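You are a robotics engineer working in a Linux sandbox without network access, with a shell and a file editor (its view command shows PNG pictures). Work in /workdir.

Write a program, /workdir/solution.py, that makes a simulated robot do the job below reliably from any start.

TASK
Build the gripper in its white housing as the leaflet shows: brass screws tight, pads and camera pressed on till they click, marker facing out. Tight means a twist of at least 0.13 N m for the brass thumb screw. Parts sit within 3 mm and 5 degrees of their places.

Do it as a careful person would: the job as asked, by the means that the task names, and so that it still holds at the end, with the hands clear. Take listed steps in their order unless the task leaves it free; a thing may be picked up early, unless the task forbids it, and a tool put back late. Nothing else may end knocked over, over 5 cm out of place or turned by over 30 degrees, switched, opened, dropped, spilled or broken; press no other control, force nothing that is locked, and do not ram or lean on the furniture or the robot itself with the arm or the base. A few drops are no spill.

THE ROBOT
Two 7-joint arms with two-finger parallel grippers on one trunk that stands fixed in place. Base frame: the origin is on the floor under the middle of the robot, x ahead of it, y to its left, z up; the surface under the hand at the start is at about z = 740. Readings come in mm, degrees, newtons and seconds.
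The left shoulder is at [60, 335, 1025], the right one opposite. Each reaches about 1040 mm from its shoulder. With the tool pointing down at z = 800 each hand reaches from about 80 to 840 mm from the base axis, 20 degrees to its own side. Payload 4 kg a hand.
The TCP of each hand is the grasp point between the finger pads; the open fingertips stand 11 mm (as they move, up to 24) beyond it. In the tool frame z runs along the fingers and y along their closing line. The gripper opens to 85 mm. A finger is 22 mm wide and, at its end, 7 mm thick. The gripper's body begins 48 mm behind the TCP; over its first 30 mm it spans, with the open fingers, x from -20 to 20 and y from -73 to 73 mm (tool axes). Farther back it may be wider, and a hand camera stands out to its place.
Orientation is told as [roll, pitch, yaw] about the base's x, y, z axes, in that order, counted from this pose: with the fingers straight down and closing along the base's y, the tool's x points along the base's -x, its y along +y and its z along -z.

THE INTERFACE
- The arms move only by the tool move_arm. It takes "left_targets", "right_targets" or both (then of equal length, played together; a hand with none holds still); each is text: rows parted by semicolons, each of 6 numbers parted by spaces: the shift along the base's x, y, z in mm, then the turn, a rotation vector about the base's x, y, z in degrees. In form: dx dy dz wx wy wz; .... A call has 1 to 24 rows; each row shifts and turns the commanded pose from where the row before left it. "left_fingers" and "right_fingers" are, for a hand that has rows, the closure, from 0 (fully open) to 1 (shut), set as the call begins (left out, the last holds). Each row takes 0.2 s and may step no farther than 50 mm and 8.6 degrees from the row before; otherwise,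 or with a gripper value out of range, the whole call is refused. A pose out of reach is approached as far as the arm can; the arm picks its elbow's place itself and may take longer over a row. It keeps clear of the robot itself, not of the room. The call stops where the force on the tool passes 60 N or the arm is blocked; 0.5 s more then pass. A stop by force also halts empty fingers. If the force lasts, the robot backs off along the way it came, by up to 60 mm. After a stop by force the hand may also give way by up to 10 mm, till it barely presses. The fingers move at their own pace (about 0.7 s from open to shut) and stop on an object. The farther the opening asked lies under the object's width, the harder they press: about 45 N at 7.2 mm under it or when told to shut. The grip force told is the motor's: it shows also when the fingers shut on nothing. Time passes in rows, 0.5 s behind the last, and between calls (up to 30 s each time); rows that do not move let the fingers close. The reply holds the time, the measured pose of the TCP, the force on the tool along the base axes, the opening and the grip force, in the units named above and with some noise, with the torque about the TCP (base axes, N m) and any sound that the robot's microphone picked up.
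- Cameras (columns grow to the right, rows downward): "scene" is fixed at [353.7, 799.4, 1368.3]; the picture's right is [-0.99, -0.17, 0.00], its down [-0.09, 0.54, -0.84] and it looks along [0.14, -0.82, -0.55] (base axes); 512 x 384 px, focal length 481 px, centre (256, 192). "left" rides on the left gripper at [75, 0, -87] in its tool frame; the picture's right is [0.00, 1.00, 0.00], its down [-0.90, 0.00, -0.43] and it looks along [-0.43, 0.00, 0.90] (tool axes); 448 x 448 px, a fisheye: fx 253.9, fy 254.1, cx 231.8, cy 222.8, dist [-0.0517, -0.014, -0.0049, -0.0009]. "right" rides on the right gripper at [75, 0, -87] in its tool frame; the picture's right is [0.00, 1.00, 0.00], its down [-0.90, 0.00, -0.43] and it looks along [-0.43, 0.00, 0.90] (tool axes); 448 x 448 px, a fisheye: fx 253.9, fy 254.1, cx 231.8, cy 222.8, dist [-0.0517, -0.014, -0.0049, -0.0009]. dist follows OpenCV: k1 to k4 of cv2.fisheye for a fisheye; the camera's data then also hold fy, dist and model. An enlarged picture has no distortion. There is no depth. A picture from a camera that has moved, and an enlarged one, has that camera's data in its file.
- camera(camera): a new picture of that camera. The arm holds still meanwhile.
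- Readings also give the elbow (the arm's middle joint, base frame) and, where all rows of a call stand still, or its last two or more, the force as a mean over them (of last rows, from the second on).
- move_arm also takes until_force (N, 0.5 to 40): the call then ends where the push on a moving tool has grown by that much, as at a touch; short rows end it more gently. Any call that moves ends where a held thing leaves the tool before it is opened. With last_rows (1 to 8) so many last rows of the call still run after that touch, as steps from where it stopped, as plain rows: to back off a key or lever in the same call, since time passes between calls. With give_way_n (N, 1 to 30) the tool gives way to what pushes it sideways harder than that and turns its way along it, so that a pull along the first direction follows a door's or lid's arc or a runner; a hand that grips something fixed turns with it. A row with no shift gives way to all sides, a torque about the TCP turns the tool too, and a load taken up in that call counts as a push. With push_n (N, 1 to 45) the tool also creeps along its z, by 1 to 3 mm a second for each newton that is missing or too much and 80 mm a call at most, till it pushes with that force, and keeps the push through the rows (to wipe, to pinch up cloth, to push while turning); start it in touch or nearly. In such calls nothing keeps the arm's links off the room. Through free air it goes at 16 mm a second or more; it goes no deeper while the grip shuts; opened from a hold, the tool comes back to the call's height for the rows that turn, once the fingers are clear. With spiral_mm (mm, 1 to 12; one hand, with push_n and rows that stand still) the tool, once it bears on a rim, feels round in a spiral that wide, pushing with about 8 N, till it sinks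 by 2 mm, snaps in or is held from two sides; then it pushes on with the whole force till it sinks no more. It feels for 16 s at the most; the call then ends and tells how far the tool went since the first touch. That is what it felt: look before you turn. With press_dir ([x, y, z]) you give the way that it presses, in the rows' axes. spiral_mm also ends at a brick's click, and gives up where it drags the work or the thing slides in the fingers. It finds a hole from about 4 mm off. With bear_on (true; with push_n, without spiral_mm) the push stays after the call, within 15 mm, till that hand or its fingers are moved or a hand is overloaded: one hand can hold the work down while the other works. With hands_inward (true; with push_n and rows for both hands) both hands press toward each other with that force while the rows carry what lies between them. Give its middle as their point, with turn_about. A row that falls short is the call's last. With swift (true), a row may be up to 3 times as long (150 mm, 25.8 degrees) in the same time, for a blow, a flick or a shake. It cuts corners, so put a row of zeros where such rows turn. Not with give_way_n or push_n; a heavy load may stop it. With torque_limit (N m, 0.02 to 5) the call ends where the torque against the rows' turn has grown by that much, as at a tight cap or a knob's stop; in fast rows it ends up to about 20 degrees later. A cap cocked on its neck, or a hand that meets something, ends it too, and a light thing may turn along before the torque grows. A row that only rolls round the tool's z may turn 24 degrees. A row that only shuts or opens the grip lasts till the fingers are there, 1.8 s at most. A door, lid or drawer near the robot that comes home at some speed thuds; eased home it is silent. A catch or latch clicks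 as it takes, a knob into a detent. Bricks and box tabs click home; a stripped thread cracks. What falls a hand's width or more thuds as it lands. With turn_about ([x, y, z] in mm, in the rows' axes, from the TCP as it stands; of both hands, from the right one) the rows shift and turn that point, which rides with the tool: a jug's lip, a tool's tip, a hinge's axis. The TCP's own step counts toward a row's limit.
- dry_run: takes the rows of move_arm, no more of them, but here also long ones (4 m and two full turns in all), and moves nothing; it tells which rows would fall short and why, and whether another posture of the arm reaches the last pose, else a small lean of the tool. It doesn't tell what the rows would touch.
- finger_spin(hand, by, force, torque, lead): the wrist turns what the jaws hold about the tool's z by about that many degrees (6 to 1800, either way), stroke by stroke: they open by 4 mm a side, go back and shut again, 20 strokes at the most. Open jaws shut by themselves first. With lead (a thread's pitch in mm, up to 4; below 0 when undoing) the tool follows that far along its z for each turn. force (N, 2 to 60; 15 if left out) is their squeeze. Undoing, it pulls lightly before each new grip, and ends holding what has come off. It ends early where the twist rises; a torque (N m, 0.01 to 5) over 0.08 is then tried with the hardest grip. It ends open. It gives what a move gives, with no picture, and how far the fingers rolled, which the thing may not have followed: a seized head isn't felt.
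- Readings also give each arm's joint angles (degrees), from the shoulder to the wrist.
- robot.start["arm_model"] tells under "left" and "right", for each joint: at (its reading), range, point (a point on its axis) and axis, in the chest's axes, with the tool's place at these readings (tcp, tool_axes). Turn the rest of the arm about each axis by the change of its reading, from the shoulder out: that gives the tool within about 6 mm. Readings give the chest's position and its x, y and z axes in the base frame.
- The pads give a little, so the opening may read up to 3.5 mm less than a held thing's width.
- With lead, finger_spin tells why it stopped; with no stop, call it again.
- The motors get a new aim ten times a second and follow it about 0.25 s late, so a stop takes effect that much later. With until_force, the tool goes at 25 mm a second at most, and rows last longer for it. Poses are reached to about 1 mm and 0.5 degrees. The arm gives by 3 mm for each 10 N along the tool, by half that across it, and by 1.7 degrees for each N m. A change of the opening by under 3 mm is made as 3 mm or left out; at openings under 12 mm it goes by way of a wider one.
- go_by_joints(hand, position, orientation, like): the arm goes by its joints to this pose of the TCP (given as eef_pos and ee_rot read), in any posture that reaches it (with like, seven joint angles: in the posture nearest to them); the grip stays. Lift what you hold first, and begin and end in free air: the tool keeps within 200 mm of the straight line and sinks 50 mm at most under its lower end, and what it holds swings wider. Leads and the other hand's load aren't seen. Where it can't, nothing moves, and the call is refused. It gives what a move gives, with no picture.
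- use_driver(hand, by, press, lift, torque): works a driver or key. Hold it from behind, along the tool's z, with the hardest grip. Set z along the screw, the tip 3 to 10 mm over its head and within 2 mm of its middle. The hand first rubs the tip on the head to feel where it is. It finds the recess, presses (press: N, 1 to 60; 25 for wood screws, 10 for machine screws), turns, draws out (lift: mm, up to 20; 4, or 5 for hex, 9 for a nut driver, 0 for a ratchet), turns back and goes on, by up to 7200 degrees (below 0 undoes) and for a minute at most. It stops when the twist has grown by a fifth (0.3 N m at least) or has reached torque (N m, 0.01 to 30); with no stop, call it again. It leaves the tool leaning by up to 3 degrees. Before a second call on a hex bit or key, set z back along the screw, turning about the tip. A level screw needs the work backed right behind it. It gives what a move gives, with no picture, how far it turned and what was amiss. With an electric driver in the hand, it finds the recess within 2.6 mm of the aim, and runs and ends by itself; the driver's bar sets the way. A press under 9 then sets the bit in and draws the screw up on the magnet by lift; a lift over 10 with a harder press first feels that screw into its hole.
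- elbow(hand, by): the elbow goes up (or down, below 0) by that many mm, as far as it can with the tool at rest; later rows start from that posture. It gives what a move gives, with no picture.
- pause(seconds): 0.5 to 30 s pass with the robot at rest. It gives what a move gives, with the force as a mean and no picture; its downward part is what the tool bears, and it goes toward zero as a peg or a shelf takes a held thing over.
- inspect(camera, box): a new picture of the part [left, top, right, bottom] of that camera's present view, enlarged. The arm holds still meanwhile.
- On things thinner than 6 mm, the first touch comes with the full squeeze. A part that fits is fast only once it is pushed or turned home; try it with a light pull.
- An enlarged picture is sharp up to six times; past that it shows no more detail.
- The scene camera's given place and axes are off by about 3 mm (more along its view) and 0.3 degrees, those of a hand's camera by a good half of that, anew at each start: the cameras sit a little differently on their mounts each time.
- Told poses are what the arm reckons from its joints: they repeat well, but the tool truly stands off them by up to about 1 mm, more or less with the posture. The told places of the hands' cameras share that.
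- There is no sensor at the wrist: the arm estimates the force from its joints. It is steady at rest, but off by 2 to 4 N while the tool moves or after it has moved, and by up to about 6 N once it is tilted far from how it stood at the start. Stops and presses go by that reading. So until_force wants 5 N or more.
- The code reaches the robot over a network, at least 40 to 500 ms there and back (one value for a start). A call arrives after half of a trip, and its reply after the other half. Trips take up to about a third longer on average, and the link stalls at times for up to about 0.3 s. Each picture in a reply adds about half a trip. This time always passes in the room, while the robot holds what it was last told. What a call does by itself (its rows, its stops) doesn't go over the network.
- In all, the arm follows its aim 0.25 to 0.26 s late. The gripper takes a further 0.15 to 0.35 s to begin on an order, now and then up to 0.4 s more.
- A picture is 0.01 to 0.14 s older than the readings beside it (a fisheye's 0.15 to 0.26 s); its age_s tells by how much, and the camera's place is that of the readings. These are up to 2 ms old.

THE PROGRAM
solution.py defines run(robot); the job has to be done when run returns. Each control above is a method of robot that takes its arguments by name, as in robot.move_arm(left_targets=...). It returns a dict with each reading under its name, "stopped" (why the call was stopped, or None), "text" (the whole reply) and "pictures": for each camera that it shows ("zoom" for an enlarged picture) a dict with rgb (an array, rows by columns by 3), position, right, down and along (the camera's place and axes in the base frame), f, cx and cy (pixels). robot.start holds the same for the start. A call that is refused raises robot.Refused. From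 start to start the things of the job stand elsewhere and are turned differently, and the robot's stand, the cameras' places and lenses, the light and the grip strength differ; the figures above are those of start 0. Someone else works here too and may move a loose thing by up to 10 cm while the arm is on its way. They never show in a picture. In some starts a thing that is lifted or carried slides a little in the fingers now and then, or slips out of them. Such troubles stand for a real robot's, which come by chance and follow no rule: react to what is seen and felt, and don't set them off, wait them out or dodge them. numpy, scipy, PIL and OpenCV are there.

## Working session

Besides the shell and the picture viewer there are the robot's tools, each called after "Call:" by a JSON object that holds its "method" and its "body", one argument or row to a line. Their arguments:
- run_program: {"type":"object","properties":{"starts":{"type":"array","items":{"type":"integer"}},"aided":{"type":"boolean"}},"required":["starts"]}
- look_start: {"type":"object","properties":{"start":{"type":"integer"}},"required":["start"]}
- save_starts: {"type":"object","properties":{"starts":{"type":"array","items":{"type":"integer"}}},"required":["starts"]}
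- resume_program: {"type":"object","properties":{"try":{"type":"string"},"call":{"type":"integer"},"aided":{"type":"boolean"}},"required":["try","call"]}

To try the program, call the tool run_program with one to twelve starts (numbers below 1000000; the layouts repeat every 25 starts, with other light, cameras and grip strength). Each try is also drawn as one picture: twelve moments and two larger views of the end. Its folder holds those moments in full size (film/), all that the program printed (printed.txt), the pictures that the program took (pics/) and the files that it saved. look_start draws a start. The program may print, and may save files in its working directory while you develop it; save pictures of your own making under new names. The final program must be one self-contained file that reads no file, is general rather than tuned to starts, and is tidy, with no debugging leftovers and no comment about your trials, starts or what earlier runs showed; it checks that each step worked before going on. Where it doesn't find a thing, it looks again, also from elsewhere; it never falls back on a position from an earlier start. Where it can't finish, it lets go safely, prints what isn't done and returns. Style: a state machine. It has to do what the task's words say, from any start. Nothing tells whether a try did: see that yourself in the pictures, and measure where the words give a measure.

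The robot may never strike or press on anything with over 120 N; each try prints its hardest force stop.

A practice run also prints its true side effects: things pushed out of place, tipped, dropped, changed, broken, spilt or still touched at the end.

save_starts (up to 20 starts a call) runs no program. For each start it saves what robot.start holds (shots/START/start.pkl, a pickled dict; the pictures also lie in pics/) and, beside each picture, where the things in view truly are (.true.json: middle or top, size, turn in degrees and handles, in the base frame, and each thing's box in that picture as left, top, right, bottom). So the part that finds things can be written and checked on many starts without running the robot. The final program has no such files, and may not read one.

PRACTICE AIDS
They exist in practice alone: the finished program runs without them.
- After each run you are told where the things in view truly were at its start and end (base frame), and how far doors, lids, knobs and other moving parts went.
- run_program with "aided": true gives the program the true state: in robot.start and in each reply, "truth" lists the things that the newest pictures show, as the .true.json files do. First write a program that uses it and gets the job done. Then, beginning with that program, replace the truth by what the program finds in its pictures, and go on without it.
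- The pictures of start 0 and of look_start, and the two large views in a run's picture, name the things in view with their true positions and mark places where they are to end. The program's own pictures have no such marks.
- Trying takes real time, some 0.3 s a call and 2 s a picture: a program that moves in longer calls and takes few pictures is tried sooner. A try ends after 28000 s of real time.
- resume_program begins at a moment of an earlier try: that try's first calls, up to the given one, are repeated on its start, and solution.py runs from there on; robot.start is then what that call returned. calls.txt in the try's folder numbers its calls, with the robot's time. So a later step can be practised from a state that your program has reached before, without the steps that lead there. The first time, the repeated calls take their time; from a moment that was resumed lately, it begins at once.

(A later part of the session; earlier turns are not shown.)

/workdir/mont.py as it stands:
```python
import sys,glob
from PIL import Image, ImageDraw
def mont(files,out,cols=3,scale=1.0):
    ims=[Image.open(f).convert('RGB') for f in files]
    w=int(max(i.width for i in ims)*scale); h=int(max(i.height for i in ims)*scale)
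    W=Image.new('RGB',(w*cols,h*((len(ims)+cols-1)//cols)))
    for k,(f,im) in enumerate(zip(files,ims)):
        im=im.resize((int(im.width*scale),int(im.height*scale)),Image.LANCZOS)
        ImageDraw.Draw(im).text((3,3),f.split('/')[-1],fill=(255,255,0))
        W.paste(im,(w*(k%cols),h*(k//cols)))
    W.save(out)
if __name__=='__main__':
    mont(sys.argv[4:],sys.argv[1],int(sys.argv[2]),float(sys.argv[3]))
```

```bash
cd /workdir; cat src/e_world.py src/f_calib.py; 
```

```text
# ----------------------------------------------------------------------------------------------
# The parts of the kit, how they are gripped and where they go; all in the housing's frame.
# ----------------------------------------------------------------------------------------------

@dataclass(frozen=True, eq=False)
class Kind:
    name: str
    shape: Shape
    period: float           # it looks the same after this turn about its z; 0 if it is round
    ways: tuple             # (yaw of the tool, width) for each way to grip it
    grip_z: float           # the middle of the grip
    tip_z: float            # the fingertips stay above this
    seats: tuple            # (x, y, z, yaw)
    mouth: float            # the height of its origin when it begins to go in
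    slack: float            # this far above its seat it is past all that could catch it
    stand: float = 0.0      # how high above the mat it is laid out
    slides: tuple = (0, -4, 4, -7, 7)    # how far from its middle it may be gripped
    lean: float = 35.0      # how far the tool may lean about the closing line

    @property
    def height(self):
        return self.shape.skin[:, 2].max()

    def alike(self, T):
        """All poses that show the part as T does."""
        return [T @ flat(0, 0, 0, yaw) for yaw in np.arange(0, 360, self.period or 15)]


def all_round(width):
    return tuple((yaw, width) for yaw in range(0, 360, 15))


def across_y(width):
    return (0, width), (180, width)


def across_x(width):
    return (90, width), (270, width)


MOTOR = Kind("motor", motor_shape(), 90, across_x(8) + across_y(8), 43, 34.5,
             ((0, 0, FLOOR - 32, 0),), mouth=FLOOR, slack=5, lean=28)
PINION = Kind("pinion", pinion_shape(), 30, all_round(16), 17, 12,
              ((0, 0, FLOOR, 0),), mouth=6.5, slack=2.5, lean=28)
JAW = Kind("jaw", jaw_shape(), 360, across_y(8), 54, 42,
           ((0, POST_Y, FLOOR, 0), (0, -POST_Y, FLOOR, 180)), mouth=0, slack=2.5)
COVER = Kind("cover", cover_shape(), 180, across_x(58), 3, 0.4,
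             ((0, 0, 0, 0),), mouth=POST_TOP, slack=1.6, stand=12, slides=(0, -20, 20, -65, 65), lean=14)
SCREW = Kind("screw", screw_shape(), 0, all_round(18), 21, 14,
             ((0, SCREW_Y, -1, 0), (0, -SCREW_Y, -1, 0)), mouth=5, slack=3, lean=28)
PAD = Kind("pad", pad_shape(), 180, across_x(22.5) + across_y(14.5), 15, 7,
           ((0, POST_Y, 37.5, 0), (0, -POST_Y, 37.5, 0)), mouth=POST_TOP, slack=6, slides=(0, -5, 5, -10, 10))
CAMERA = Kind("camera", camera_shape(), 180, across_y(42), 19, 12,
              ((TRAY_X, 0, -12.5, 0),), mouth=-8, slack=3)
MARKER = Kind("marker plate", marker_shape(), 360, across_x(8), 55, 48,
              ((SLOT_X, 0, -34.5, 0),), mouth=-24, slack=3, stand=4, lean=28)
ORDER = (MOTOR, PINION, JAW, JAW, COVER, SCREW, SCREW, PAD, PAD, CAMERA, MARKER)
LEAST_ROOM = 1.8
HOUSING, LEAFLET, MARKER_HOLDER = housing_shape(), leaflet_shape(), marker_holder_shape()
ORIGIN = np.eye(4)


@dataclass(frozen=True)
class Fallen:
    """What it takes to pick up a part that no longer stands as it was laid out."""
    turns: tuple            # (turn about its own z, tilt) for each way it may lie
    faces: tuple            # (yaw, width, half length, bottom, top) for each pair of faces to grip


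FALLEN = {
    MOTOR: Fallen(((0, 90),), ((0, 28, 13, 2, 30), (90, 28, 13, 2, 30))),
    PINION: Fallen(((15, 90), (15, 118.6), (0, 180)), ((0, 16, 0, 11, 20), (0, 28, 0, 0, 10))),
    JAW: Fallen(((180, 106.8), (-90, 90), (23, 90)), ((0, 8, 8, 12, 64), (90, 16, 4, 12, 64))),
    COVER: Fallen((), ((90, 58, 20, 0, 5),)),
    SCREW: Fallen(((0, 65), (0, 90), (0, 180)), ((0, 18, 0, 16, 25.5),)),
    PAD: Fallen(((0, 90), (90, 90), (0, 180)), ((0, 14.5, 11, 0, 22), (90, 22.5, 7, 0, 22))),
    CAMERA: Fallen(((0, 90), (90, 90), (0, 180)), ((0, 42, 11, 0, 25), (90, 22, 21, 0, 25))),
    MARKER: Fallen(((0, 90), (180, 90)), ((0, 46, 4, 0, 60), (90, 8, 23, 20, 60))),
}
# These go straight to their seats even when they have fallen; the height on them that the fingers must stay above.
UNSTEADY = {SCREW: 7.5, COVER: -0.5}


def lying(kind, rotation, level=TABLE):
    """The pose in which the part, so turned, rests at this level with its middle over the origin."""
    T = pose(-rotation @ kind.shape.middle, rotation)
    return raised(T, level - kind.shape.heights(T).min())


def ways_to_lie(kind, level=TABLE):
    return [lying(kind, turn(y=tilt) @ turn(z=roll), level) for roll, tilt in ((0, 0), *FALLEN[kind].turns)]


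@dataclass(eq=False)
class Part:
    kind: Kind
    pose: np.ndarray
    seated: bool = False
    fast: bool = False      # seated, tightened or pressed home where it needs that, and checked
    examined: bool = False  # seen from all sides since it last moved
    failed: list = field(default_factory=list)      # plans that went wrong

    @property
    def middle(self):
        return apply(self.pose, self.kind.shape.middle)

    @property
    def solids(self):
        return placed(self.kind.shape.solids, self.pose)


@dataclass
class Plan:
    hand: Hand
    grip: np.ndarray        # the tool's pose in the part's frame
    width: float
    goal: np.ndarray        # where the part goes: a seat, or a place on the mat for a change of grip
    cost: float
    detour: float = 0.0     # how far to the side the hand comes down, to get under an overhang

    @property
    def open_to_take(self):
        return min(self.width + 11, FULL_OPENING)

    @property
    def open_to_leave(self):
        return self.width + 7


def on_table(kind, T):
    return kind.shape.heights(T).min() < TABLE + 20


def upright(kind, T):
    """Whether the part stands so that one of its usual grips will do."""
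    return tilt_of(T) < 20 and T[2, 3] + kind.tip_z > TABLE + 3


def clear_height(kind, T):
    """The height of the part's origin at which it hovers over this pose."""
    return max(kind.mouth, 0) + 18 if tilt_of(T) < 20 and not on_table(kind, T) else T[2, 3] + 22


@functools.lru_cache(maxsize=None)
def grips(kind):
    """The usual ways of holding the part: the tool's poses in the part's frame, the widths and the costs."""
    found = []
    leans = [k * lean for lean in (3.5, 7, 10.5, 14, 21, 28, 35, 45) if lean <= kind.lean for k in SIDES]
    for (yaw, width), slide, lean in itertools.product(kind.ways, kind.slides, [0] + leans):
        rotation = turn(z=yaw) @ turn(y=lean) @ DOWN
        angle = np.radians(abs(lean))
        beyond = (kind.grip_z - kind.tip_z - 11 * np.sin(angle)) / np.cos(angle)
        middle = turn(z=yaw) @ (slide, 0, kind.grip_z)
        found.append((pose(middle + (beyond - tip_reach(width)) * rotation[:, 2], rotation), width,
                      abs(lean) / 7 + (lean / 14) ** 2 + 3 * abs(slide) / max(kind.slides)))
    return tuple(np.array(column) for column in zip(*found))


@functools.lru_cache(maxsize=None)
def slanted_grips(kind, floors):
    """The same for a part that is turned on its way; each floor (up, level) is one that it rests on, in its frame."""
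    found = []
    for (yaw, width, half, bottom, top), flip in itertools.product(FALLEN[kind].faces, (0, 180)):
        face = (grid((half, 1.5), (0, 1), ((top - bottom) / 2, 1)) + (top + bottom) / 2 * UP) @ turn(z=yaw).T
        widest = np.abs(kind.shape.skin @ turn(z=yaw)[:, 1]).max()
        bounds = np.array(floors + (((*UP, bottom),) if widest > width / 2 + 1 else ()))
        skin = gripper_skin(round(min(width + 11, FULL_OPENING)))
        for lean in range(-180, 180, 5):
            rotation = turn(z=yaw + flip) @ turn(y=lean) @ DOWN
            leans = angle_between(np.array(floors)[:, :3], -rotation[:, 2])
            if leans.max() > 60:
                continue
            places = face.mean(axis=0) + grid((35, 1), (0, 1), (40, 1)) @ rotation.T
            lowest = (skin @ rotation.T @ bounds[:, :3].T - np.where(skin[:, 2:] > -30, 1.5, 16)).min(axis=0)
            places = places[(places @ bounds[:, :3].T + lowest > bounds[:, 3]).all(axis=1)]
            local = (face - places[:, None]) @ rotation[:, ::2] - (0, tip_reach(width) - 15)
            touched = (np.abs(local) < (10, 14)).all(axis=2)[..., None]
            count = np.maximum(touched.sum(axis=1), 1)
            centre = (local * touched).sum(axis=1) / count
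            spread = np.sqrt((((local - centre[:, None]) ** 2 * touched).sum(axis=1) / count).sum(axis=1))
            off_centre = np.linalg.norm(centre - (0, 6), axis=1) + np.linalg.norm(centre - local.mean(axis=1), axis=1)
            costs = np.where(spread > 1.5, 8 / np.maximum(spread, 1) + off_centre / 20, np.inf)
            if np.isfinite(costs).any():
                found.append((pose(places[costs.argmin()], rotation), width, costs.min() + np.sum(leans / 20 + (leans / 30) ** 2)))
    return tuple(np.array(column) for column in zip(*found))


def grips_for(kind, start, goal):
    if upright(kind, start) and upright(kind, goal):
        return grips(kind)
    if not on_table(kind, goal) and kind not in UNSTEADY:
        return ()
    floors = [(*start[2, :3], kind.shape.heights(start).min() - start[2, 3]),
              (*goal[2, :3], TABLE - goal[2, 3]) if on_table(kind, goal) else (*UP, UNSTEADY[kind])]
    return slanted_grips(kind, tuple(map(tuple, np.round(floors, 2))))


def way_out(take, detour, height):
    """Poses from the grip on a loose part, first aside between the fingers' planes and then up."""
    aside = nudged(take, shift(*(detour * unit(take[:2, 0])), 2))
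    return ([aside] if detour else []) + [raised(aside, height)]


class World:
    """What is known of the things on the table."""

    def __init__(self):
        self.parts, self.fixtures = [], {HOUSING: ORIGIN}
        self.mat = MatMap()

    def solids(self, *without):
        return joined([placed(shape.solids, T) for shape, T in self.fixtures.items() if shape not in without]
                      + [part.solids for part in self.parts if part not in without])

    def loose(self, kind):
        return [part for part in self.parts if part.kind is kind and not part.seated]

    def seated(self, kind):
        return [part for part in self.parts if part.kind is kind and part.seated]

    def missing(self):
        kinds = list(ORDER)
        for part in self.parts:
            kinds.remove(part.kind)
        return kinds

    def free_seats(self, kind):
        seats = [flat(*seat) for seat in kind.seats]
        seats = [T for T in seats if all(norm(T[:2, 3] - part.pose[:2, 3]) > 20 for part in self.seated(kind))]
        return [T for seat in seats for T in kind.alike(seat)]

    def room_to_take(self, part, plan, solids):
        """How clear the hand stays on its way to the part, and the detour that this needs."""
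        take, skin = part.pose @ plan.grip, gripper_skin(round(plan.open_to_take))
        if not on_table(part.kind, part.pose):
            skin = gripper_skin(round(plan.open_to_leave))
            return min(gap(apply(raised(take, height), skin), solids) for height in (0, 20, 50)) + LEAST_ROOM, 0.0
        at_grip = gap(apply(take, skin), solids)
        if at_grip < LEAST_ROOM:
            return at_grip, 0.0
        load = apply(inv(plan.grip), part.kind.shape.skin)
        for detour in np.sign(take[:2, 0] @ take[:2, 3]) * np.array([0, 12, 24, 40]):
            way = [way_out(take, detour, height)[-1] for height in (0, 12, 25, 40, 60, 80)]
            way.append(way_out(take, detour / 2, 0)[-1])
            room = min(gap(apply(T, skin), solids) for T in way)
            if room > min(at_grip - 0.5, 6) and all(gap(apply(T, load), HOUSING.solids) > 2.5 for T in way[1:-1]):
                return min(room, at_grip), detour
        return 0.0, 0.0

    def clutter(self, take, opening):
        """The share of the fingertips that would come down low where no bare mat was seen."""
        points = apply(take, gripper_skin(round(opening)))
        low = points[points[:, 2] < TABLE + 17]
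        return 1 - self.mat.bare(low).mean() if len(low) else 0.0

    def plan(self, part, hands, goals, tolls=0.0):
        """The cheapest way to take the part to one of the goals without a change of grip, or None."""
        options = grips_for(part.kind, part.pose, goals[0])
        if not options:
            return None
        poses, widths, costs = options
        take, above = part.pose @ poses, pose(UP) - ORIGIN
        leave = np.array(goals)[:, None] @ poses
        lifts = np.array([clear_height(part.kind, T) - T[2, 3] + 7 for T in goals])[:, None, None, None]
        totals = np.array([costs + np.maximum(hand.strain(take), hand.strain(take + 45 * above))
                           + np.maximum(hand.strain(leave), hand.strain(leave + lifts * above)) for hand in hands])
        totals += np.reshape(tolls, (-1, 1))
        for failed in part.failed:
            alike = (poses[:, :3, :3] * failed.grip[:3, :3]).sum(axis=(1, 2)) > 2.85
            totals[[hand is failed.hand for hand in hands]] += 4 * alike
        solids = self.solids(part)
        best, rooms = None, {}
        for h, s, g in zip(*np.unravel_index(np.argsort(totals, axis=None), totals.shape)):
            if totals[h, s, g] >= (best.cost if best else np.inf):
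                break
            plan = Plan(hands[h], poses[g], widths[g], goals[s], totals[h, s, g])
            if g not in rooms:
                rooms[g] = *self.room_to_take(part, plan, solids), self.clutter(take[g], plan.open_to_take)
            room, plan.detour, clutter = rooms[g]
            plan.cost += max(10 - room, 0) ** 2 / 10 + abs(plan.detour) / 10 + 3 * clutter
            if room >= LEAST_ROOM and (not best or plan.cost < best.cost):
                skin = apply(leave[s, g], gripper_skin(round(plan.open_to_leave)))
                room = min(gap(skin + height * UP, solids) for height in (0, 20, 50))
                room -= 6 * on_table(part.kind, plan.goal)
                plan.cost += max(3 - room, 0)
                if room > 0.2 and (not best or plan.cost < best.cost):
                    best = plan
        return best

    def free_spots(self, part):
        """Places on the bare mat with room all round the part, those between the robot and the housing first."""
        spots = grid((100, 25), (250, 25), (0, 1)) + (-140, 0, TABLE)
        round_it = table_grid(part.kind.shape.radius + 15, 4)
        round_it = round_it[np.linalg.norm(round_it, axis=1) < part.kind.shape.radius + 15]
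        solids = self.solids(part)
        spots = [spot for spot in spots if self.mat.bare(spot + round_it).mean() > 0.97
                 and min(gap(spot + round_it + height * UP, solids) for height in (5, 45)) > 15]
        return sorted((spot[:2] for spot in spots), key=lambda spot: norm(spot - (-140, 0)))

    def plan_turned(self, part, hands, goals, tolls=0.0):
        """As plan; a part that stands on its head may be taken to be turned in any way that shows it alike."""
        starts = part.kind.alike(part.pose) if tilt_of(part.pose) > 170 else [part.pose]
        options = []
        for part.pose in starts[::1 + len(starts) // 13]:
            if plan := self.plan(part, hands, goals, tolls):
                options.append((plan, part.pose))
        plan, part.pose = min(options, key=lambda option: option[0].cost, default=(None, starts[0]))
        return plan

    def plan_relay(self, part, hands):
        """A way to set the part down from where it gets to its seat: upright if possible, else lying better."""
        others = World()
        others.parts, others.fixtures, others.mat = [p for p in self.parts if p is not part], self.fixtures, self.mat
        kind, rests = part.kind, ways_to_lie(part.kind)
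        places = [flat(*spot, 0, yaw) for spot in self.free_spots(part)[:20:4] for yaw in range(0, 360, 30)]
        if not places:
            return None
        if kind is SCREW and tilt_of(part.pose) > 135:
            tipped = lying(kind, turn(y=110), TABLE + 4)
            return (self.plan_turned(part, hands, [T @ tipped for T in places])
                    or self.plan_turned(part, hands, [T @ rests[-1] for T in places]))
        ends = [(self.free_seats(kind), 0.0)]
        for rest in rests[1:] if kind is SCREW and not upright(kind, part.pose) else rests:
            goals = [T @ rest for T in places]
            onward = [[others.plan(Part(kind, goal), hands, *end) for end in ends] for goal in goals]
            tolls = [min((plan.cost for plan in plans if plan), default=np.inf) for plans in onward]
            if plan := self.plan_turned(part, hands, goals, tolls):
                return plan
            ends.append((goals, tolls))
        return None

    def place_to_put(self, part, hand, in_hand):
        """Where the held part can be set down just as it is held, or None."""
        rest, skin = lying(part.kind, (hand.tool @ in_hand)[:3, :3]), gripper_skin(round(hand.opening + 8))
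        for spot, yaw in itertools.product(self.free_spots(part), (0, -30, 30, -60, 60, -90, 90)):
            goal = flat(*spot, 0, yaw) @ rest
            tool = goal @ inv(in_hand)
            if np.isfinite(hand.strain(np.array([tool, raised(tool, 30)]))).all() and gap(apply(tool, skin), self.solids(part)) > 12:
                return goal

    def route(self, hand, goal, held=None, in_hand=None, opening=None):
        """Poses to the goal: up, across at the least height that is clear, and down."""
        solids = self.solids(held)
        skin = gripper_skin(round(max(hand.opening, opening or 0)))
        if held:
            skin = np.r_[skin, apply(in_hand, held.kind.shape.skin)]
        step = 25.0 if held else 45.0
        start = hand.aim
        straight = hand.between(start, goal, 8.0)
        if len(straight) < 12 and all(gap(apply(T, skin), solids) > 9 for T in [start] + straight):
            return hand.between(start, goal, step)
        for rise in range(0, 260, 15):
            height = max(start[2, 3], goal[2, 3]) + rise
            up, over = (hand.within_reach(raised(T, height - T[2, 3])) for T in (start, goal))
            across = [apply(T, skin) for T in [up] + hand.between(up, over, 12.0)]
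            if all(points[:, 2].min() > TABLE + 25 and gap(points, solids) > 11 for points in across):
                poses = []
                for A, B in ((start, up), (up, over), (over, goal)):
                    if norm(step_between(A, B)) > 0.01:
                        poses += hand.between(A, B, step) + [B, B]
                return poses[:-2] or [goal]
        raise Trouble("there is no clear way to the goal")

    def travel(self, hand, goal, held=None, in_hand=None, opening=None):
        hand.follow(self.route(hand, goal, held, in_hand, opening), opening)
# ----------------------------------------------------------------------------------------------
# Finding the housing, and with it how each camera truly sits on its hand.
# ----------------------------------------------------------------------------------------------

WORK_AREA = ((630, 0), (630, 170), (630, -170), (480, 0), (480, 250), (480, -250))
MAT_HEIGHT = 740.0
HOUSING_CORNERS = np.array(list(itertools.product(span(29), span(82), (0, -20))), float)


def find_housing(hand):
    """Looks down on the work area, from one place after another."""
    height = MAT_HEIGHT - TABLE
    for x, y in WORK_AREA:
        point = np.array([x, y, height])
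        hand.go(hand.vantage(point, 380), 45.0)
        view = hand.look(point, 230)
        scans = [scan(view, HOUSING, [flat(*blob, yaw) for yaw in range(-20, 21, 4)], table_grid(40, 2.5), grain=2)
                 for blob in blobs(view, LIGHT, height, 40)]
        fits = [fit([view], HOUSING, T, T, (5, 5, 5, 0.5, 0.5, 3), reach=4)
                for _, T in sorted(scans, key=lambda result: -result[0])[:4]]
        best = max(fits, key=lambda found: found.support * min(found.count, 150), default=None)
        if best and best.support > 0.78 and best.count > 120:
            return best.pose
    raise Trouble("the housing is nowhere in sight")


def calibrate(hand, housing):
    """Sets the hand's camera mount and its own reckoning of the housing, from views all round."""
    sightings = []
    for winding, lean in ((180, 13), (250, 0), (300, 22), (180, 32), (60, 22), (110, 0)):
        hand.go(hand.vantage(housing[:3, 3], 235, winding, lean), 45.0)
        view = hand.look(apply(housing, HOUSING_CORNERS), 14)
        _, T = scan(view, HOUSING, [housing], grid((10, 1), (10, 1), (0, 1)), grain=1)
        T = fit([view], HOUSING, T, T, (5, 5, 5, 1, 1, 1), reach=3).pose
        found = fit([view], HOUSING, T, T, (5, 5, 5, 1, 1, 1), reach=1)
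        if found.support > 0.7:
            sightings.append((view.tool, apply(inv(view.camera) @ found.pose, HOUSING_CORNERS)))
    if len(sightings) < 4:
        raise Trouble(f"the {hand.side} camera does not show the housing well")

    def misses(steps):
        mount, T = nudged(hand.told_mount, steps[:6]), nudged(housing, steps[6:])
        rows = [steps[:6] / (2, 2, 2, 0.25, 0.25, 0.25), nudged(housing, steps[6:])[:2, 2] / np.radians(0.1)]
        for tool, seen in sightings:
            reckoned = apply(inv(tool @ mount) @ T, HOUSING_CORNERS)
            rows.append((reckoned[:, :2] / reckoned[:, 2:] * seen[:, 2:] - seen[:, :2]).ravel() / 0.4)
        return np.concatenate(rows)

    solution = least_squares(misses, np.zeros(12))
    hand.mount = nudged(hand.told_mount, solution.x[:6])
    hand.adopt(nudged(housing, solution.x[6:]))
    D('mount', solution.x[:6], 'rms', 0.4 * np.sqrt(np.mean(solution.fun[8:] ** 2)), 'housing', hand.frame[:3, 3], yaw_of(hand.frame), tilt_of(hand.frame))
```

```bash
cd /workdir; cat src/g_search.py src/t_truth.py; cat mv.py ed.py t5.py; ls runs
```

```text
# ----------------------------------------------------------------------------------------------
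# Searching pictures of the table for the leaflet and the loose parts.
# ----------------------------------------------------------------------------------------------

KIT_AREA, HOUSING_TOP = np.array([[(-400, -400), (260, 400)], [(-45, -90), (60, 90)]])
# The colour of the patch that gives a part away, where on the part it is, and how long.
CLUES = {MOTOR: (LIGHT, (0, 0, 32), 28), PINION: (BRASS, (0, 0, 14), 24), JAW: (LIGHT, (-19, -27, 10), 62),
         COVER: (DARK, (0, 0, 5), 150), SCREW: (BRASS, (0, 0, 24), 18), PAD: (ORANGE, (0, 0, 16), 22),
         CAMERA: (DARK, (0, 0, 18), 42), MARKER: (LIGHT, (0, 0, 50), 56)}


def good_merit(kind):
    """The marker plate's plain outline fits other things rather well, and the pinion's teeth fit nothing else."""
    return {MARKER: 0.76, PINION: 0.56}.get(kind, 0.66)


def leeway(kind, T):
    """How far a part that rests at about T may be from there."""
    return 3, 3, 0.15, 0.05, 0.05, 5 if kind.period or tilt_of(T) > 1 else 0.05


def find_leaflet(mat):
    """Its lower edge is where a stretch of the right width hides the mat from every view."""
    along = np.linspace(-LEAFLET_HALF + 6, LEAFLET_HALF - 6, 18)
    inside = [(5, y, 0) for y in along] + [(x, y, 0) for x in (12, 22, 32) for y in along[[0, -1]]]
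    outside = [(-5, y, 0) for y in along] + [(x, y * 1.06, 0) for x in (6, 14, 22) for y in along[[0, -1]]]
    shifts = grid((90, 2), (200, 4), (0, 1)) + (180, 0, TABLE)
    best = 0.0, None
    for yaw in range(-16, 17):
        bare, hid = (mat.bare(shifts[:, None] + points @ turn(z=yaw).T).mean(axis=1) for points in (outside, inside))
        k = (bare - hid).argmax()
        if bare[k] - hid[k] > best[0]:
            best = bare[k] - hid[k], pose(shifts[k], turn(y=LEAFLET_LEAN, z=yaw))
    D('leaflet', best[0], best[1][:3, 3], yaw_of(best[1]))
    return best[1] if best[0] > 0.6 else None


def hunches(view, kind, rest, solids):
    """Poses at which the kind of part may be in this view, lying as 'rest' does."""
    colour, spot, length = CLUES[kind]
    period = kind.period
    if tilt_of(rest) > 1:
        colour, spot, length = DARK if kind is MOTOR else colour, kind.shape.middle, 1.8 * kind.shape.radius
        period = 360 if tilt_of(rest) < 179 else period
    spot = apply(rest, spot)
    turns = np.arange(0, period or 1, min(300 / length, period / 5) or 1)
    area = KIT_AREA if on_table(kind, rest) else HOUSING_TOP
    for blob in blobs(view, colour, spot[2], min(length, 30 + length / 5)):
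        if (area[0] < blob[:2]).all() and (blob[:2] < area[1]).all() and view.shows(blob[None], solids)[0]:
            starts = [flat(*(blob - turn(z=yaw) @ spot), yaw) @ rest for yaw in turns]
            score, T = scan(view, kind.shape, starts, table_grid(0.45 * length, 1 + length / 100), solids, grain=1.0)
            if score > 0.6:
                yield T


def merit(view, kind, T, solids):
    """How well the view bears out the part at about T, and the pose that it fits there."""
    found = fit([view], kind.shape, T, T, leeway(kind, T), solids, reach=2.0)
    score, _ = scan(view, kind.shape, [found.pose], table_grid(0), solids)
    return (score + found.support) / 2, found.pose


def verdict(views, kind, T, solids, handicap=0.0):
    """The same over all the views that show the place, and how well the outline matches; None if none does."""
    views = [view for view in views if view.shows(apply(T, kind.shape.skin), solids).mean() > 0.7]
    if views:
        worths, poses = zip(*(merit(view, kind, T, solids) for view in views))
        outline = np.mean([outline_match(view, kind.shape, T, solids) for view, T in zip(views, poses)])
        return (max(worths) + np.median(worths)) / 2 - handicap, poses[np.argmax(worths)], outline


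def leaning(views, kind, T, solids):
    """The verdict on the pose near T that fits all the views at once; a fallen part may lean on something."""
    for reach in (5, 2):
        T = fit(views, kind.shape, T, T, (4, 4, 4, 5, 5, 5), solids, reach=reach).pose
    return verdict(views, kind, raised(T, max(TABLE - kind.shape.heights(T).min(), 0)), solids, handicap=0.06)


def find_parts(world, views, fallen=False):
    """Adds the missing parts that the views show; the plainer shapes come later and take what is left."""
    for kind in dict.fromkeys(world.missing()):
        rests = [flat(0, 0, TABLE + kind.stand)]
        if fallen:
            rests += ways_to_lie(kind)[0 if kind.stand else 1:] + ways_to_lie(kind, 5 * len(world.seated(COVER)))
        solids, tried, candidates = world.solids(MARKER_HOLDER if kind is MARKER else None), [], []
        for view, rest in itertools.product(views, rests):
            for T in hunches(view, kind, rest, solids):
                if all(norm(step_between(A, B) / (3, 3, 3, 7, 7, 7)) > 1 for A in kind.alike(T) for B in tried):
                    tried.append(T)
                    candidates.append(verdict(views, kind, merit(view, kind, T, solids)[1], solids))
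        ranked = functools.partial(sorted, key=lambda one: -one[0] - fallen * one[2])
        if fallen and len(views) > 2:
            candidates += [leaning(views, kind, T, solids) for _, T, _ in ranked(filter(None, candidates))[:3]]
        for worth, T, outline in ranked(filter(None, candidates)):
            core = apply(T, 0.6 * kind.shape.skin + 0.4 * kind.shape.middle)
            clear = gap(np.r_[core, apply(T, kind.shape.skin)], world.solids(MARKER_HOLDER)) > -1
            D('cand', kind.name, worth, outline, T[:3, 3], tilt_of(T), yaw_of(T), clear, kind in world.missing())
            if (worth > good_merit(kind) or fallen and worth + outline > 1.4) and clear and kind in world.missing():
                world.parts.append(Part(kind, T))
                if kind is MARKER and abs(T[2, 3] - rests[0][2, 3]) < 1.5 and upright(kind, T):
                    world.fixtures[MARKER_HOLDER] = T


def print_is_on_front(view, T, solids):
    """Whether the marker plate at T has its print on its -x face; a print has a black frame inside a white rim."""
    face = np.sign(apply(inv(T), view.eye)[0])
    sides = [(k, along) for k in SIDES for along in np.linspace(-0.6, 0.6, 9)] + [(along, 1) for along in (-0.5, 0, 0.5)]
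    frame, rim = (apply(T, [(4.2 * face, size * y, MARKER_MIDDLE + size * z) for y, z in sides])
                  for size in (MARKER_HALF - 2.5, MARKER_HALF + 2.5))
    seen = view.shows(frame, solids) & view.shows(rim, solids)
    if seen.sum() < 8:
        raise Trouble("the marker plate's face is not in sight")
    frame, rim = (view.smooth[tuple(np.round(view.project(points[seen])).astype(int).T[::-1])].mean(axis=1)
                  for points in (frame, rim))
    D('print', face, np.median(frame / rim))
    return (np.median(frame / rim) < 0.6) == (face < 0)


def truth_parts(frame, n=None):
    import os, sys; sys.path.insert(0, '/workdir')
    from truth import truth
    n = int(os.environ.get('START') or os.getcwd().split('start')[-1].split('_')[0]) if n is None else n
    names = {'gripper motor': MOTOR, 'brass pinion': PINION, 'toothed jaw': JAW, 'gripper cover': COVER, 'marker plate': MARKER,
             'finger pad': PAD, 'brass thumb screw': SCREW, 'wrist camera': CAMERA}
    out = []
    for t in truth(n):
        k = names.get(t['name'])
        if not k: continue
        c, yaw = np.array(t['centre']), t['yaw']
        if k is JAW: c = c + turn(z=yaw) @ (27, -8.5, 0); yaw -= 90
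        elif k in (COVER, CAMERA, MARKER, PAD): yaw += 90
        T = inv(frame) @ flat(c[0], c[1], 740, yaw)
        out.append(Part(k, flat(T[0, 3], T[1, 3], TABLE + k.stand, yaw_of(T))))
    return out
"""mv.py run cols scale n1 n2 ... : montage of overlays (or raw zoom pictures with an r prefix)"""
import sys,pickle,os,cv2
from mont import mont
run=sys.argv[1]; R=None; F=[]
for a in sys.argv[4:]:
    f=f'runs/{run}/ov/{int(a.lstrip("r")):03d}.jpg'
    if a[0]=='r' or not os.path.exists(f):
        R=R or pickle.load(open(f'runs/{run}/rec.pkl','rb')); n=int(a.lstrip('r')); f=f'my/r{n}.png'
        cv2.imwrite(f,cv2.resize(R[1][n-1-R[2]][2]['pictures']['zoom']['rgb'],None,fx=2,fy=2,interpolation=cv2.INTER_CUBIC)[...,::-1])
    F.append(f)
mont(F,'my/m.png',int(sys.argv[2]),float(sys.argv[3]))
def sub(p,pairs):
    p=p if '.' in p else [f'/workdir/src/{f}' for f in __import__('os').listdir('/workdir/src') if f.startswith(p+'_')][0]
    s=open(p).read()
    for a,b in pairs:
        if isinstance(a,tuple):
            assert s.count(a[0])==1,(p,a[0],s.count(a[0])); i=s.index(a[0]); j=s.index(a[1],i+1) if a[1] else len(s); s=s[:i]+b+s[j:]
        else:
            assert s.count(a)==1,(p,a,s.count(a)); s=s.replace(a,b)
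    open(p,'w').write(s)
"""t5.py run snapcall kind n1,n2 n3,n4 ...: all-rest search offline"""
import off,sys,time,numpy as np,cv2
g=off.prog(); np.set_printoptions(precision=2,suppress=True,linewidth=170)
run=sys.argv[1]
def DD(*a):
    if a[0]=='cand' and a[1]==K.name and a[2]+a[3]>0.9: print('  ',*[np.round(x,2) if isinstance(x,(np.ndarray,float)) else x for x in a[2:]])
g['D']=DD; K=g[sys.argv[3]]; F=[]
for grp in sys.argv[4:]:
    job=off.snap(g,run,int(sys.argv[2])); W=job.world
    ns=[int(n) for n in grp.split(',')]; V=[off.view(g,run,n) for n in ns]
    W.parts=[p for p in W.parts if p.kind is not K or p.seated]
    W.missing=lambda: [K]*(len(K.seats)-sum(p.kind is K for p in W.parts))
    t=time.time(); print(grp); n0=len(W.parts); g['find_parts'](W,V,True); print('   %.1f s'%(time.time()-t))
    for n,v in zip(ns,V):
        im=cv2.resize(v.rgb,None,fx=2,fy=2,interpolation=cv2.INTER_CUBIC)
        for p in W.parts[n0:]:
            pts,_=v.edges(K.shape,p.pose,W.solids(p))
            for u,w in v.project(g['apply'](p.pose,pts))*2+0.5: cv2.circle(im,(int(u*8),int(w*8)),14,(255,0,255),-1,cv2.LINE_AA,3)
        f=f'my/o{n}.png'; cv2.imwrite(f,im[...,::-1]); F.append(f)
from mont import mont
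mont(F,'my/m.png',4,0.4)
002_start0
003_start0
004_start0
005_start0
006_start0
007_start0
008_start0
009_start0
009_start1
010_start0
010_start1
010_start10
010_start11
010_start2
010_start3
010_start4
010_start5
010_start6
010_start7
010_start8
010_start9
011_start7
012_start7
013_start7
014_start7
015_start7
016_start7
017_start7
018_start7
019_start7
020_start7
021_start0
021_start1
022_start2
023_start3
023_start4
023_start5
023_start6
023_start7
023_start8
024_start11
024_start2
025_start2
026_start2
027_start11
028_start11
```

```bash
cd /workdir; sed -n '/^(51[0-9])/,$p' runs/028_start11/log.txt | cut -c1-260 | head -120
```

```text
(510) screw down -5.09
(510) plan pad left 0.37 -0.0 [ 0.  36.  37.5] 180.0 lean 0.0
(513) sight 1.08 0.99 73 [-0.16  0.13 -0.13  0.03  0.02  0.24]
(516) sight 1.1 0.89 74 [ 0.17 -0.03  0.2   0.01  0.03 -0.21]
(520) gripped 14.0 36.1 0.84 32 [ 0.07  0.71 -0.45  0.9   0.49 -0.19]
TEST DROP pad
(525) !! test: let go
(533) cand pad 0.85 0.78 [-183.64   46.97  -71.2 ] 90.01 162.16 True True
(533) cand pad 0.62 0.65 [-191.97   61.18  -67.25] 89.98 -26.65 False False
(533) cand pad 0.56 0.65 [-179.83   58.43  -78.5 ] 0.02 160.3 False False
(533) cand pad 0.52 0.66 [-181.39   57.1   -56.5 ] 179.99 -20.04 False False
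(533) world pad -71,9 | cam 39,273 | mar -137,-18 | pad -184,47 (off 107) tilt 90 missing []
(545) cand pad 0.93 0.93 [-184.24   47.18  -70.06] 89.97 160.67 True True
(545) cand pad 0.91 0.92 [-176.13   68.3   -71.54] 90.08 -19.4 False False
(545) cand pad 0.88 0.92 [-176.7    68.24  -69.95] 90.64 -19.31 False False
(545) cand pad 0.85 0.93 [-184.09   47.22  -70.36] 89.25 160.64 False False
(545) cand pad 0.72 0.9 [-191.08   61.19  -71.5 ] 89.95 71.32 False False
(545) cand pad 0.72 0.9 [-191.09   61.14  -71.58] 89.99 71.3 False False
(545) cand pad 0.68 0.91 [-190.9    61.72  -70.96] 89.9 71.23 False False
(545) cand pad 0.58 0.76 [-181.12   57.17  -78.58] 0.0 160.63 False False
(545) cand pad 0.63 0.69 [-168.94   57.11  -67.34] 90.05 -22.25 False False
(545) cand pad 0.64 0.66 [-192.19   58.24  -67.17] 89.99 -23.74 False False
(545) cand pad 0.6 0.69 [-179.81   60.94  -78.39] 0.03 160.78 False False
(545) cand pad 0.63 0.66 [-171.15   50.86  -67.14] 90.0 161.52 False False
(545) cand pad 0.54 0.67 [-177.35   55.85  -78.61] 0.0 70.8 False False
(545) cand pad 0.44 0.72 [-182.7    56.82  -56.52] 179.97 -20.0 False False
(545) world pad -71,9 | cam 39,273 | mar -137,-18 | pad -184,47 (off 107) tilt 90 missing []
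   truth [([485.0, 88.0, 747.0], -88.0, 90), ([594.0, 39.0, 751.0], -127.0, 0)] mine [(array([594.,  39., 752.]), 0), (array([485.,  88., 749.]), 90)]
(545) plan pad right 6.75 0.0 [  0.  -36.   37.5] 180.0 lean 10.5
(549) sight 1.06 0.88 75 [ 0.14 -0.08 -0.2  -0.03 -0.02 -0.64]
(552) sight 1.08 0.89 74 [-0.01  0.27  0.19 -0.03 -0.02  0.06]
(556) gripped 14.0 36.1 0.83 24 [ 0.15 -0.09 -0.34  1.06  1.4   0.02]
TEST DROP pad
(561) !! test: let go
(570) cand pad 0.89 0.77 [-72.03  29.57 -78.47] 0.02 44.78 True True
(570) cand pad 0.89 0.77 [-72.08  29.57 -56.5 ] 179.98 -134.86 False False
(570) cand pad 0.83 0.76 [-64.19  37.18 -67.23] 90.01 89.0 False False
(570) cand pad 0.79 0.75 [-78.57  23.37 -67.23] 89.99 115.58 False False
(570) cand pad 0.61 0.74 [-73.34  30.63 -56.5 ] 179.99 -147.61 False False
(570) cand pad 0.56 0.73 [-61.48  22.71 -71.22] 90.0 -134.12 False False
(570) cand pad 0.58 0.67 [-62.69  20.38 -71.27] 89.99 -132.07 False False
(570) world cam 39,273 | mar -137,-18 | pad -184,47 (off 107) tilt 90 | pad -72,30 (off 21) missing []
(582) cand pad 1.01 0.92 [-72.1   29.44 -78.39] 0.06 44.04 True True
(582) cand pad 0.93 0.93 [-72.09  29.25 -78.  ] 0.48 44.04 False False
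(582) cand pad 0.89 0.93 [-72.16  29.49 -56.51] 179.98 -136.13 False False
(582) cand pad 0.89 0.92 [-72.19  29.6  -56.67] 179.9 -136.13 False False
(582) cand pad 0.86 0.91 [-79.83  21.34 -66.85] 89.95 64.51 False False
(582) cand pad 0.85 0.9 [-79.84  21.95 -67.13] 90.0 -25.02 False False
(582) cand pad 0.84 0.91 [-63.8   37.45 -67.1 ] 90.03 59.63 False False
(582) cand pad 0.79 0.93 [-71.88  29.05 -55.93] 179.53 -135.95 False False
(582) cand pad 0.79 0.93 [-71.88  29.05 -55.93] 179.53 -135.95 False False
(582) cand pad 0.66 0.72 [-77.16  35.35 -71.31] 89.98 43.82 False False
(582) cand pad 0.61 0.66 [-76.85  19.63 -71.5 ] 90.0 134.26 False False
(582) cand pad 0.54 0.65 [-82.83  24.47 -71.19] 90.0 133.29 False False
(582) world cam 39,273 | mar -137,-18 | pad -184,47 (off 107) tilt 90 | pad -72,29 (off 20) missing []
   truth [([485.0, 88.0, 747.0], -88.0, 90), ([593.0, 59.0, 751.0], -46.0, 180)] mine [(array([485.,  87., 748.]), 90), (array([593.,  59., 751.]), 0)]
(582) plan pad left 7.24 -0.0 [ 0.  36.  37.5] 0.0 lean 10.5
(586) sight 1.07 0.76 55 [-0.    0.02  0.22  0.03  0.03 -0.12]
(589) sight 1.0 0.62 79 [ 0.02 -0.15 -0.31  0.04  0.05  0.03]
(593) gripped 21.6 35.6 0.61 71 [-0.23  0.64 -0.2   1.66  1.46 -0.02]
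(597) in hand 0.58 71 [ 0.09 -0.01] free 1.0 [-10.4   -0.     5.21   0.05 -16.43  -0.03]
(598) anchor 0.72 50 [-0.17  0.16  0.04]
(600) lowered [ 0.68 -0.3  17.97  0.06 -0.01  0.26] [-0.8  0.2  2.8]
   [601] move_a {'push_n': 10, 'press_dir': [0, 0, -1], 'spiral_mm': 3} [663.9, 81.4, 906.4] [4.2, -3.4, 8.4] 21.6 the left tool went since the first touch: [-1.4, 0.6, -0.5]
(601) felt [-0.76  0.11 17.55 -0.65 -0.59 -0.4 ] [ 4.2 -3.4  8.4]
(601) !! the pad does not go in
(610) in hand 0.56 71 [ 0.02 -0.04] free 1.0 [-10.47  -0.     5.36   0.04 -16.39  -0.01]
(611) anchor 0.5 48 [-0.49 -0.51 -0.04]
(613) lowered [ 0.63  0.36 17.65  0.05 -0.08  0.08] [0.9 0.4 3.9]
   [614] move_a {'push_n': 10, 'press_dir': [0, 0, -1], 'spiral_mm': 3} [663.9, 81.2, 906.6] [3.7, -1.9, 6.6] 21.6 the left tool went since the first touch: [-1.8, 0.2, -0.1]
(614) felt [-0.76  0.25 17.65 -0.34 -0.47  0.48] [ 3.7 -1.9  6.6]
(614) !! the pad does not go in
(616) made up [ 1.87 -1.3   6.94 -0.39 -0.88 -0.7 ]
(621) in hand 0.38 71 [-0.2  -0.02] free 0.72 [-1.71  0.37  5.16 -0.05  2.74  0.04]
(622) anchor 0.52 50 [ 0.2  -0.52 -0.06]
(624) lowered [ 0.33  0.32 17.58 -0.06 -0.28  0.11] [ 0.9 -0.9  4.4]
   [625] move_a {'push_n': 10, 'press_dir': [0, 0, -1], 'spiral_mm': 3} [664.4, 81.4, 906.3] [1.7, -1.8, 9.1] 21.6 the left tool went since the first touch: [-1.3, 0.4, -0.2]
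(625) felt [-0.08  0.29 17.23 -0.66 -0.86  0.35] [ 1.7 -1.8  9.1]
(625) !! the pad does not go in
(634) in hand 0.58 71 [-0.08 -0.01] free 0.7 [-1.8   0.35  5.38 -0.02  2.95 -0.04]
(652) cand pad 0.99 0.92 [-215.12   -1.53  -77.95] 0.04 1.85 True True
(652) cand pad 0.93 0.93 [-214.95   -1.49  -77.61] 0.49 1.88 False False
(652) cand pad 0.85 0.92 [-225.82   -1.85  -66.95] 90.0 96.19 False False
(652) cand pad 0.85 0.92 [-214.42   -1.39  -56.6 ] 179.97 -178.34 False False
(652) cand pad 0.83 0.92 [-203.53   -1.14  -66.87] 90.01 -75.47 False False
(652) cand pad 0.8 0.93 [-214.78   -1.57  -56.14] 179.48 -178.31 False False
(652) cand pad 0.79 0.92 [-226.96   -1.87  -66.41] 91.53 179.98 False False
(652) cand pad 0.56 0.74 [-214.82    8.43  -71.25] 89.99 1.47 False False
(652) cand pad 0.52 0.72 [-214.03  -13.08  -71.28] 90.0 -178.41 False False
(652) cand pad 0.51 0.66 [-203.31   -4.59  -71.3 ] 90.0 -92.27 False False
(652) world cam 39,273 | mar -137,-18 | pad -184,47 (off 107) tilt 90 | pad -215,-2 (off 144) missing []
   truth [] mine [(array([485.,  88., 749.]), 90), (array([451.,  29., 752.]), 0)]
(652) plan pad left 0.36 -0.0 [ 0.  36.  37.5] 0.0 lean 0.0
(655) sight 0.98 0.91 69 [ 0.33 -0.37  0.   -0.01  0.04 -0.07]
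(658) sight 1.02 0.85 74 [ 0.08  0.05  0.29 -0.    0.01  0.08]
(662) gripped 14.0 35.4 0.63 30 [-0.61  0.57 -0.6  -0.04 -0.51 -0.75]
(666) in hand 0.58 31 [-0.15  0.15] free 0.97 [-3.31  0.24  6.35  0.21  1.57 -0.56]
(667) anchor 0.16 56 [ 0.29 -0.42 -0.  ]
(669) lowered [-0.52  1.17 11.02  0.22 -0.19  0.17] [ 1.2 -0.1  2. ]
(670) pushed on [ 0.54  0.97 11.12  0.22 -0.29  0.17] [-0.9 -0.1  2.9]
   [671] move_a {'push_n': 10, 'press_dir': [0, 0, -1], 'spiral_mm': 3} [673.2, 76.5, 893.0] [-1.5, -1.2, 2.8] 14.0 the left tool went since the first touch: [7.3, 9.1, -6.5] | stopped in row 4 (left hand): it sank and bears again, or is held from two sides; t
(671) felt [ 7.74  9.18  4.61 -1.38 -0.12  0.58] [-1.5 -1.2  2.8]
(677) sight 0.52 0.45 99 [ 4.07  2.15  0.03 -0.02 -0.    4.74]
(677) !! the pad is not seen in its place
(683) cand pad 1.03 0.3 [ 7.9  45.32  5.25] 0.01 0.29 False True
(683) cand pad 0.98 0.3 [ 7.9  45.37 27.15] 179.99 -179.69 False True
(683) cand pad 0.94 0.3 [19.55 45.4  16.4 ] 90.0 -97.07 False True
(683) cand pad 0.88 0.31 [-3.67 45.24 16.4 ] 89.99 -55.31 False True
(683) world cam 39,273 | mar -137,-18 | pad -184,47 (off 107) tilt 90 missing ['pad']
(686) cand pad 1.02 0.35 [ 7.9  45.32  5.25] 0.01 0.29 False True
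(686) cand pad 0.96 0.34 [ 8.18 45.15  5.53] 0.93 0.74 False True
(686) cand pad 0.96 0.33 [ 7.9  45.37 27.15] 179.99 -179.69 False True
(686) cand pad 0.92 0.35 [19.55 45.4  16.4 ] 90.0 -97.07 False True
(686) cand pad 0.85 0.41 [19.1  45.6  16.25] 87.96 -159.35 False True
(686) cand pad 0.9 0.35 [ 7.85 45.4  27.18] 178.6 -179.05 False True
(686) cand pad 0.83 0.36 [-3.67 45.24 16.4 ] 89.99 -55.31 False True
(686) world cam 39,273 | mar -137,-18 | pad -184,47 (off 107) tilt 90 missing ['pad']
(689) cand pad 1.03 0.39 [ 7.9  45.32  5.25] 0.01 0.29 False True
(689) cand pad 0.98 0.39 [ 8.26 45.25  5.2 ] 0.96 0.49 False True
(689) cand pad 0.97 0.37 [ 7.91 45.38 27.15] 180.0 -179.73 False True
```

```bash
cd /workdir; ls runs/028_start11/ov | tr '\n' ' '; python3 mv.py 028_start11 4 0.4 r536 r539 r542 r545 r573 r576 r579 r582 585 592 597 598
```

```text
248.jpg 251.jpg 255.jpg 271.jpg 274.jpg 277.jpg 280.jpg 283.jpg 286.jpg 290.jpg 306.jpg 309.jpg 312.jpg 315.jpg 318.jpg 321.jpg 325.jpg 330.jpg 331.jpg 339.jpg 399.jpg 402.jpg 406.jpg 411.jpg 421.jpg 424.jpg 427.jpg 430.jpg 433.jpg 436.jpg 440.jpg 445.jpg 446.jpg 454.jpg 513.jpg 516.jpg 520.jpg 536.jpg 539.jpg 542.jpg 545.jpg 549.jpg 552.jpg 556.jpg 573.jpg 576.jpg 579.jpg 582.jpg 586.jpg 589.jpg 593.jpg 597.jpg 598.jpg 610.jpg 611.jpg 621.jpg 622.jpg 634.jpg 643.jpg 646.jpg 649.jpg 652.jpg 655.jpg 658.jpg 662.jpg 666.jpg 667.jpg 677.jpg 696.jpg 699.jpg 703.jpg 707.jpg 715.jpg 718.jpg 722.jpg 726.jpg 727.jpg 737.jpg Traceback (most recent call last):
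  File "/workdir/mv.py", line 9, in <module>
    cv2.imwrite(f,cv2.resize(R[1][n-1-R[2]][2]['pictures']['zoom']['rgb'],None,fx=2,fy=2,interpolation=cv2.INTER_CUBIC)[...,::-1])
                             ~~~~~~~~~~~~~~~~~~~~~~~~~~~~~^^^^^^^^
KeyError: 'zoom'
```

```bash
cd /workdir; python3 mv.py 028_start11 4 0.4 r536 r539 r542 r545 r573 r576 r579 r582 586 597 666 667
```

```text
(no output)
```

View /workdir/my/m.png

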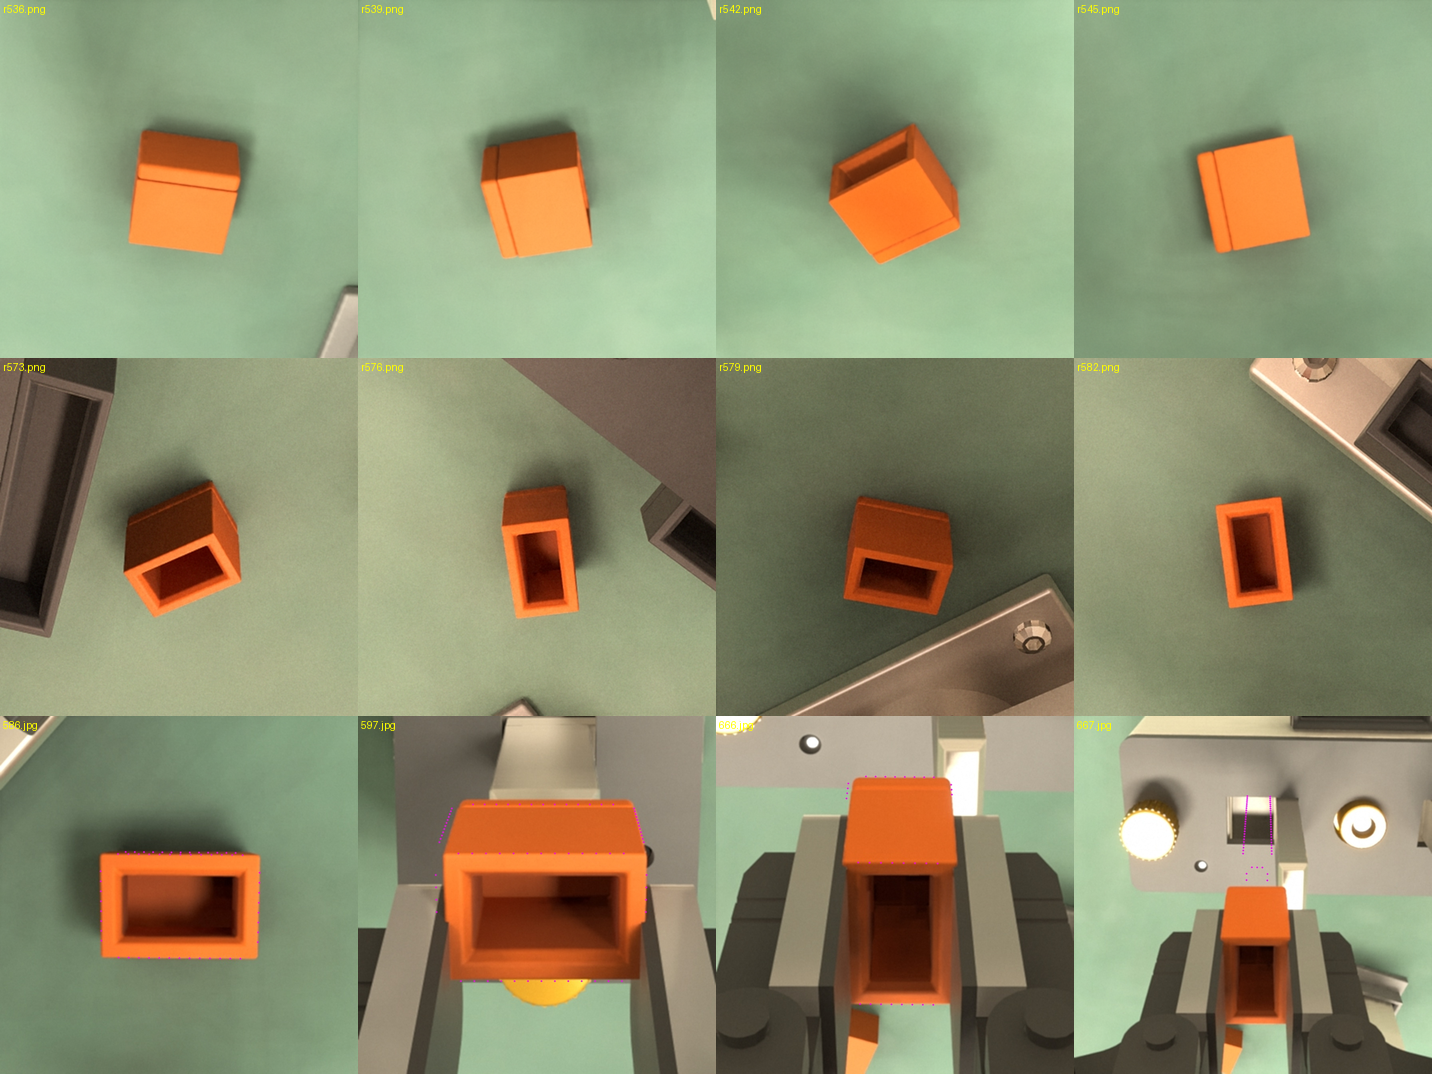

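```bash
cd /workdir; for r in runs/02[1-7]_*; do echo "== $r"; awk '/ plan /{k=$3} /lowered|pushed on|felt/{print k, $0}' $r/log.txt | grep -E -B1 "felt|pushed on" | cut -c1-150; done
```

```text
== runs/021_start0
== runs/021_start1
== runs/022_start2
== runs/023_start3
== runs/023_start4
jaw (170) lowered [ 0.43 -0.97  9.32  0.02 -0.01 -0.07] [-1.1 -0.1  2.2]
jaw (171) felt [ 1.7  -4.56 -0.18  0.02 -1.81 -0.17] [-1.1  0.2  2.2]
== runs/023_start5
marker (548) lowered [ 0.3  -0.98  4.38 -0.26  0.21  0.04] [-1.2 -1.9 -0.5]
marker (549) felt [ 1.53 -0.63  3.58  0.34  0.11  0.54] [-1.7  1.8  7.3]
== runs/023_start6
jaw (147) lowered [-0.05 -0.45  8.71  0.39 -0.17 -0.09] [-0.2 -0.2  0.7]
jaw (148) felt [ 0.17  2.73 -0.5   0.29  0.23  0.11] [-0.1 -0.2 -0.3]
--
cover (200) lowered [ 0.11 -0.38 10.39  0.05 -0.27  0.04] [ 1.  -0.6  1. ]
cover (201) felt [ 0.56  0.79  0.29 -0.04  0.13 -0.06] [ 1.2 -0.5  0. ]
--
pad (384) lowered [ 0.2   0.59 14.65 -0.12  0.14 -0.03] [-0.6  0.4  1.2]
pad (386) pushed on [ 0.02 -0.    0.85 -0.12  0.04 -0.03] [-0.7 -0.3  1.5]
== runs/023_start7
cover (197) lowered [ 0.67  0.53  9.98  0.17  0.13 -0.11] [-0.1  0.2  2.2]
cover (198) felt [-1.71  0.99  4.28 -0.23 -0.27 -0.21] [ 1.5 -1.8  2.1]
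cover (206) lowered [ 0.36  0.71 10.06  0.12 -0.17  0.16] [ 0.1 -1.2  2.3]
cover (207) felt [-1.55  1.73  4.36 -0.38 -0.76 -0.14] [-0.6  0.5  3.2]
cover (215) lowered [ 0.53  0.38 10.19  0.08 -0.36 -0.16] [-0.9  0.7  1.7]
cover (216) felt [-0.69 -0.76 -0.21 -0.32 -0.06  0.04] [ 0.6 -0.2  3.2]
== runs/023_start8
== runs/024_start11
cover (236) lowered [ 0.42  0.32  9.24  0.14  0.23 -0.06] [ 2.1  0.6 -0.3]
cover (237) felt [ 0.3   1.15 -1.36 -0.06  0.24 -0.26] [-0.5 -9.6  6.9]
== runs/024_start2
== runs/025_start2
== runs/026_start2
== runs/027_start11awk: fatal: cannot open file `runs/021_start0/log.txt' for reading: No such file or directory
awk: fatal: cannot open file `runs/021_start1/log.txt' for reading: No such file or directory
```

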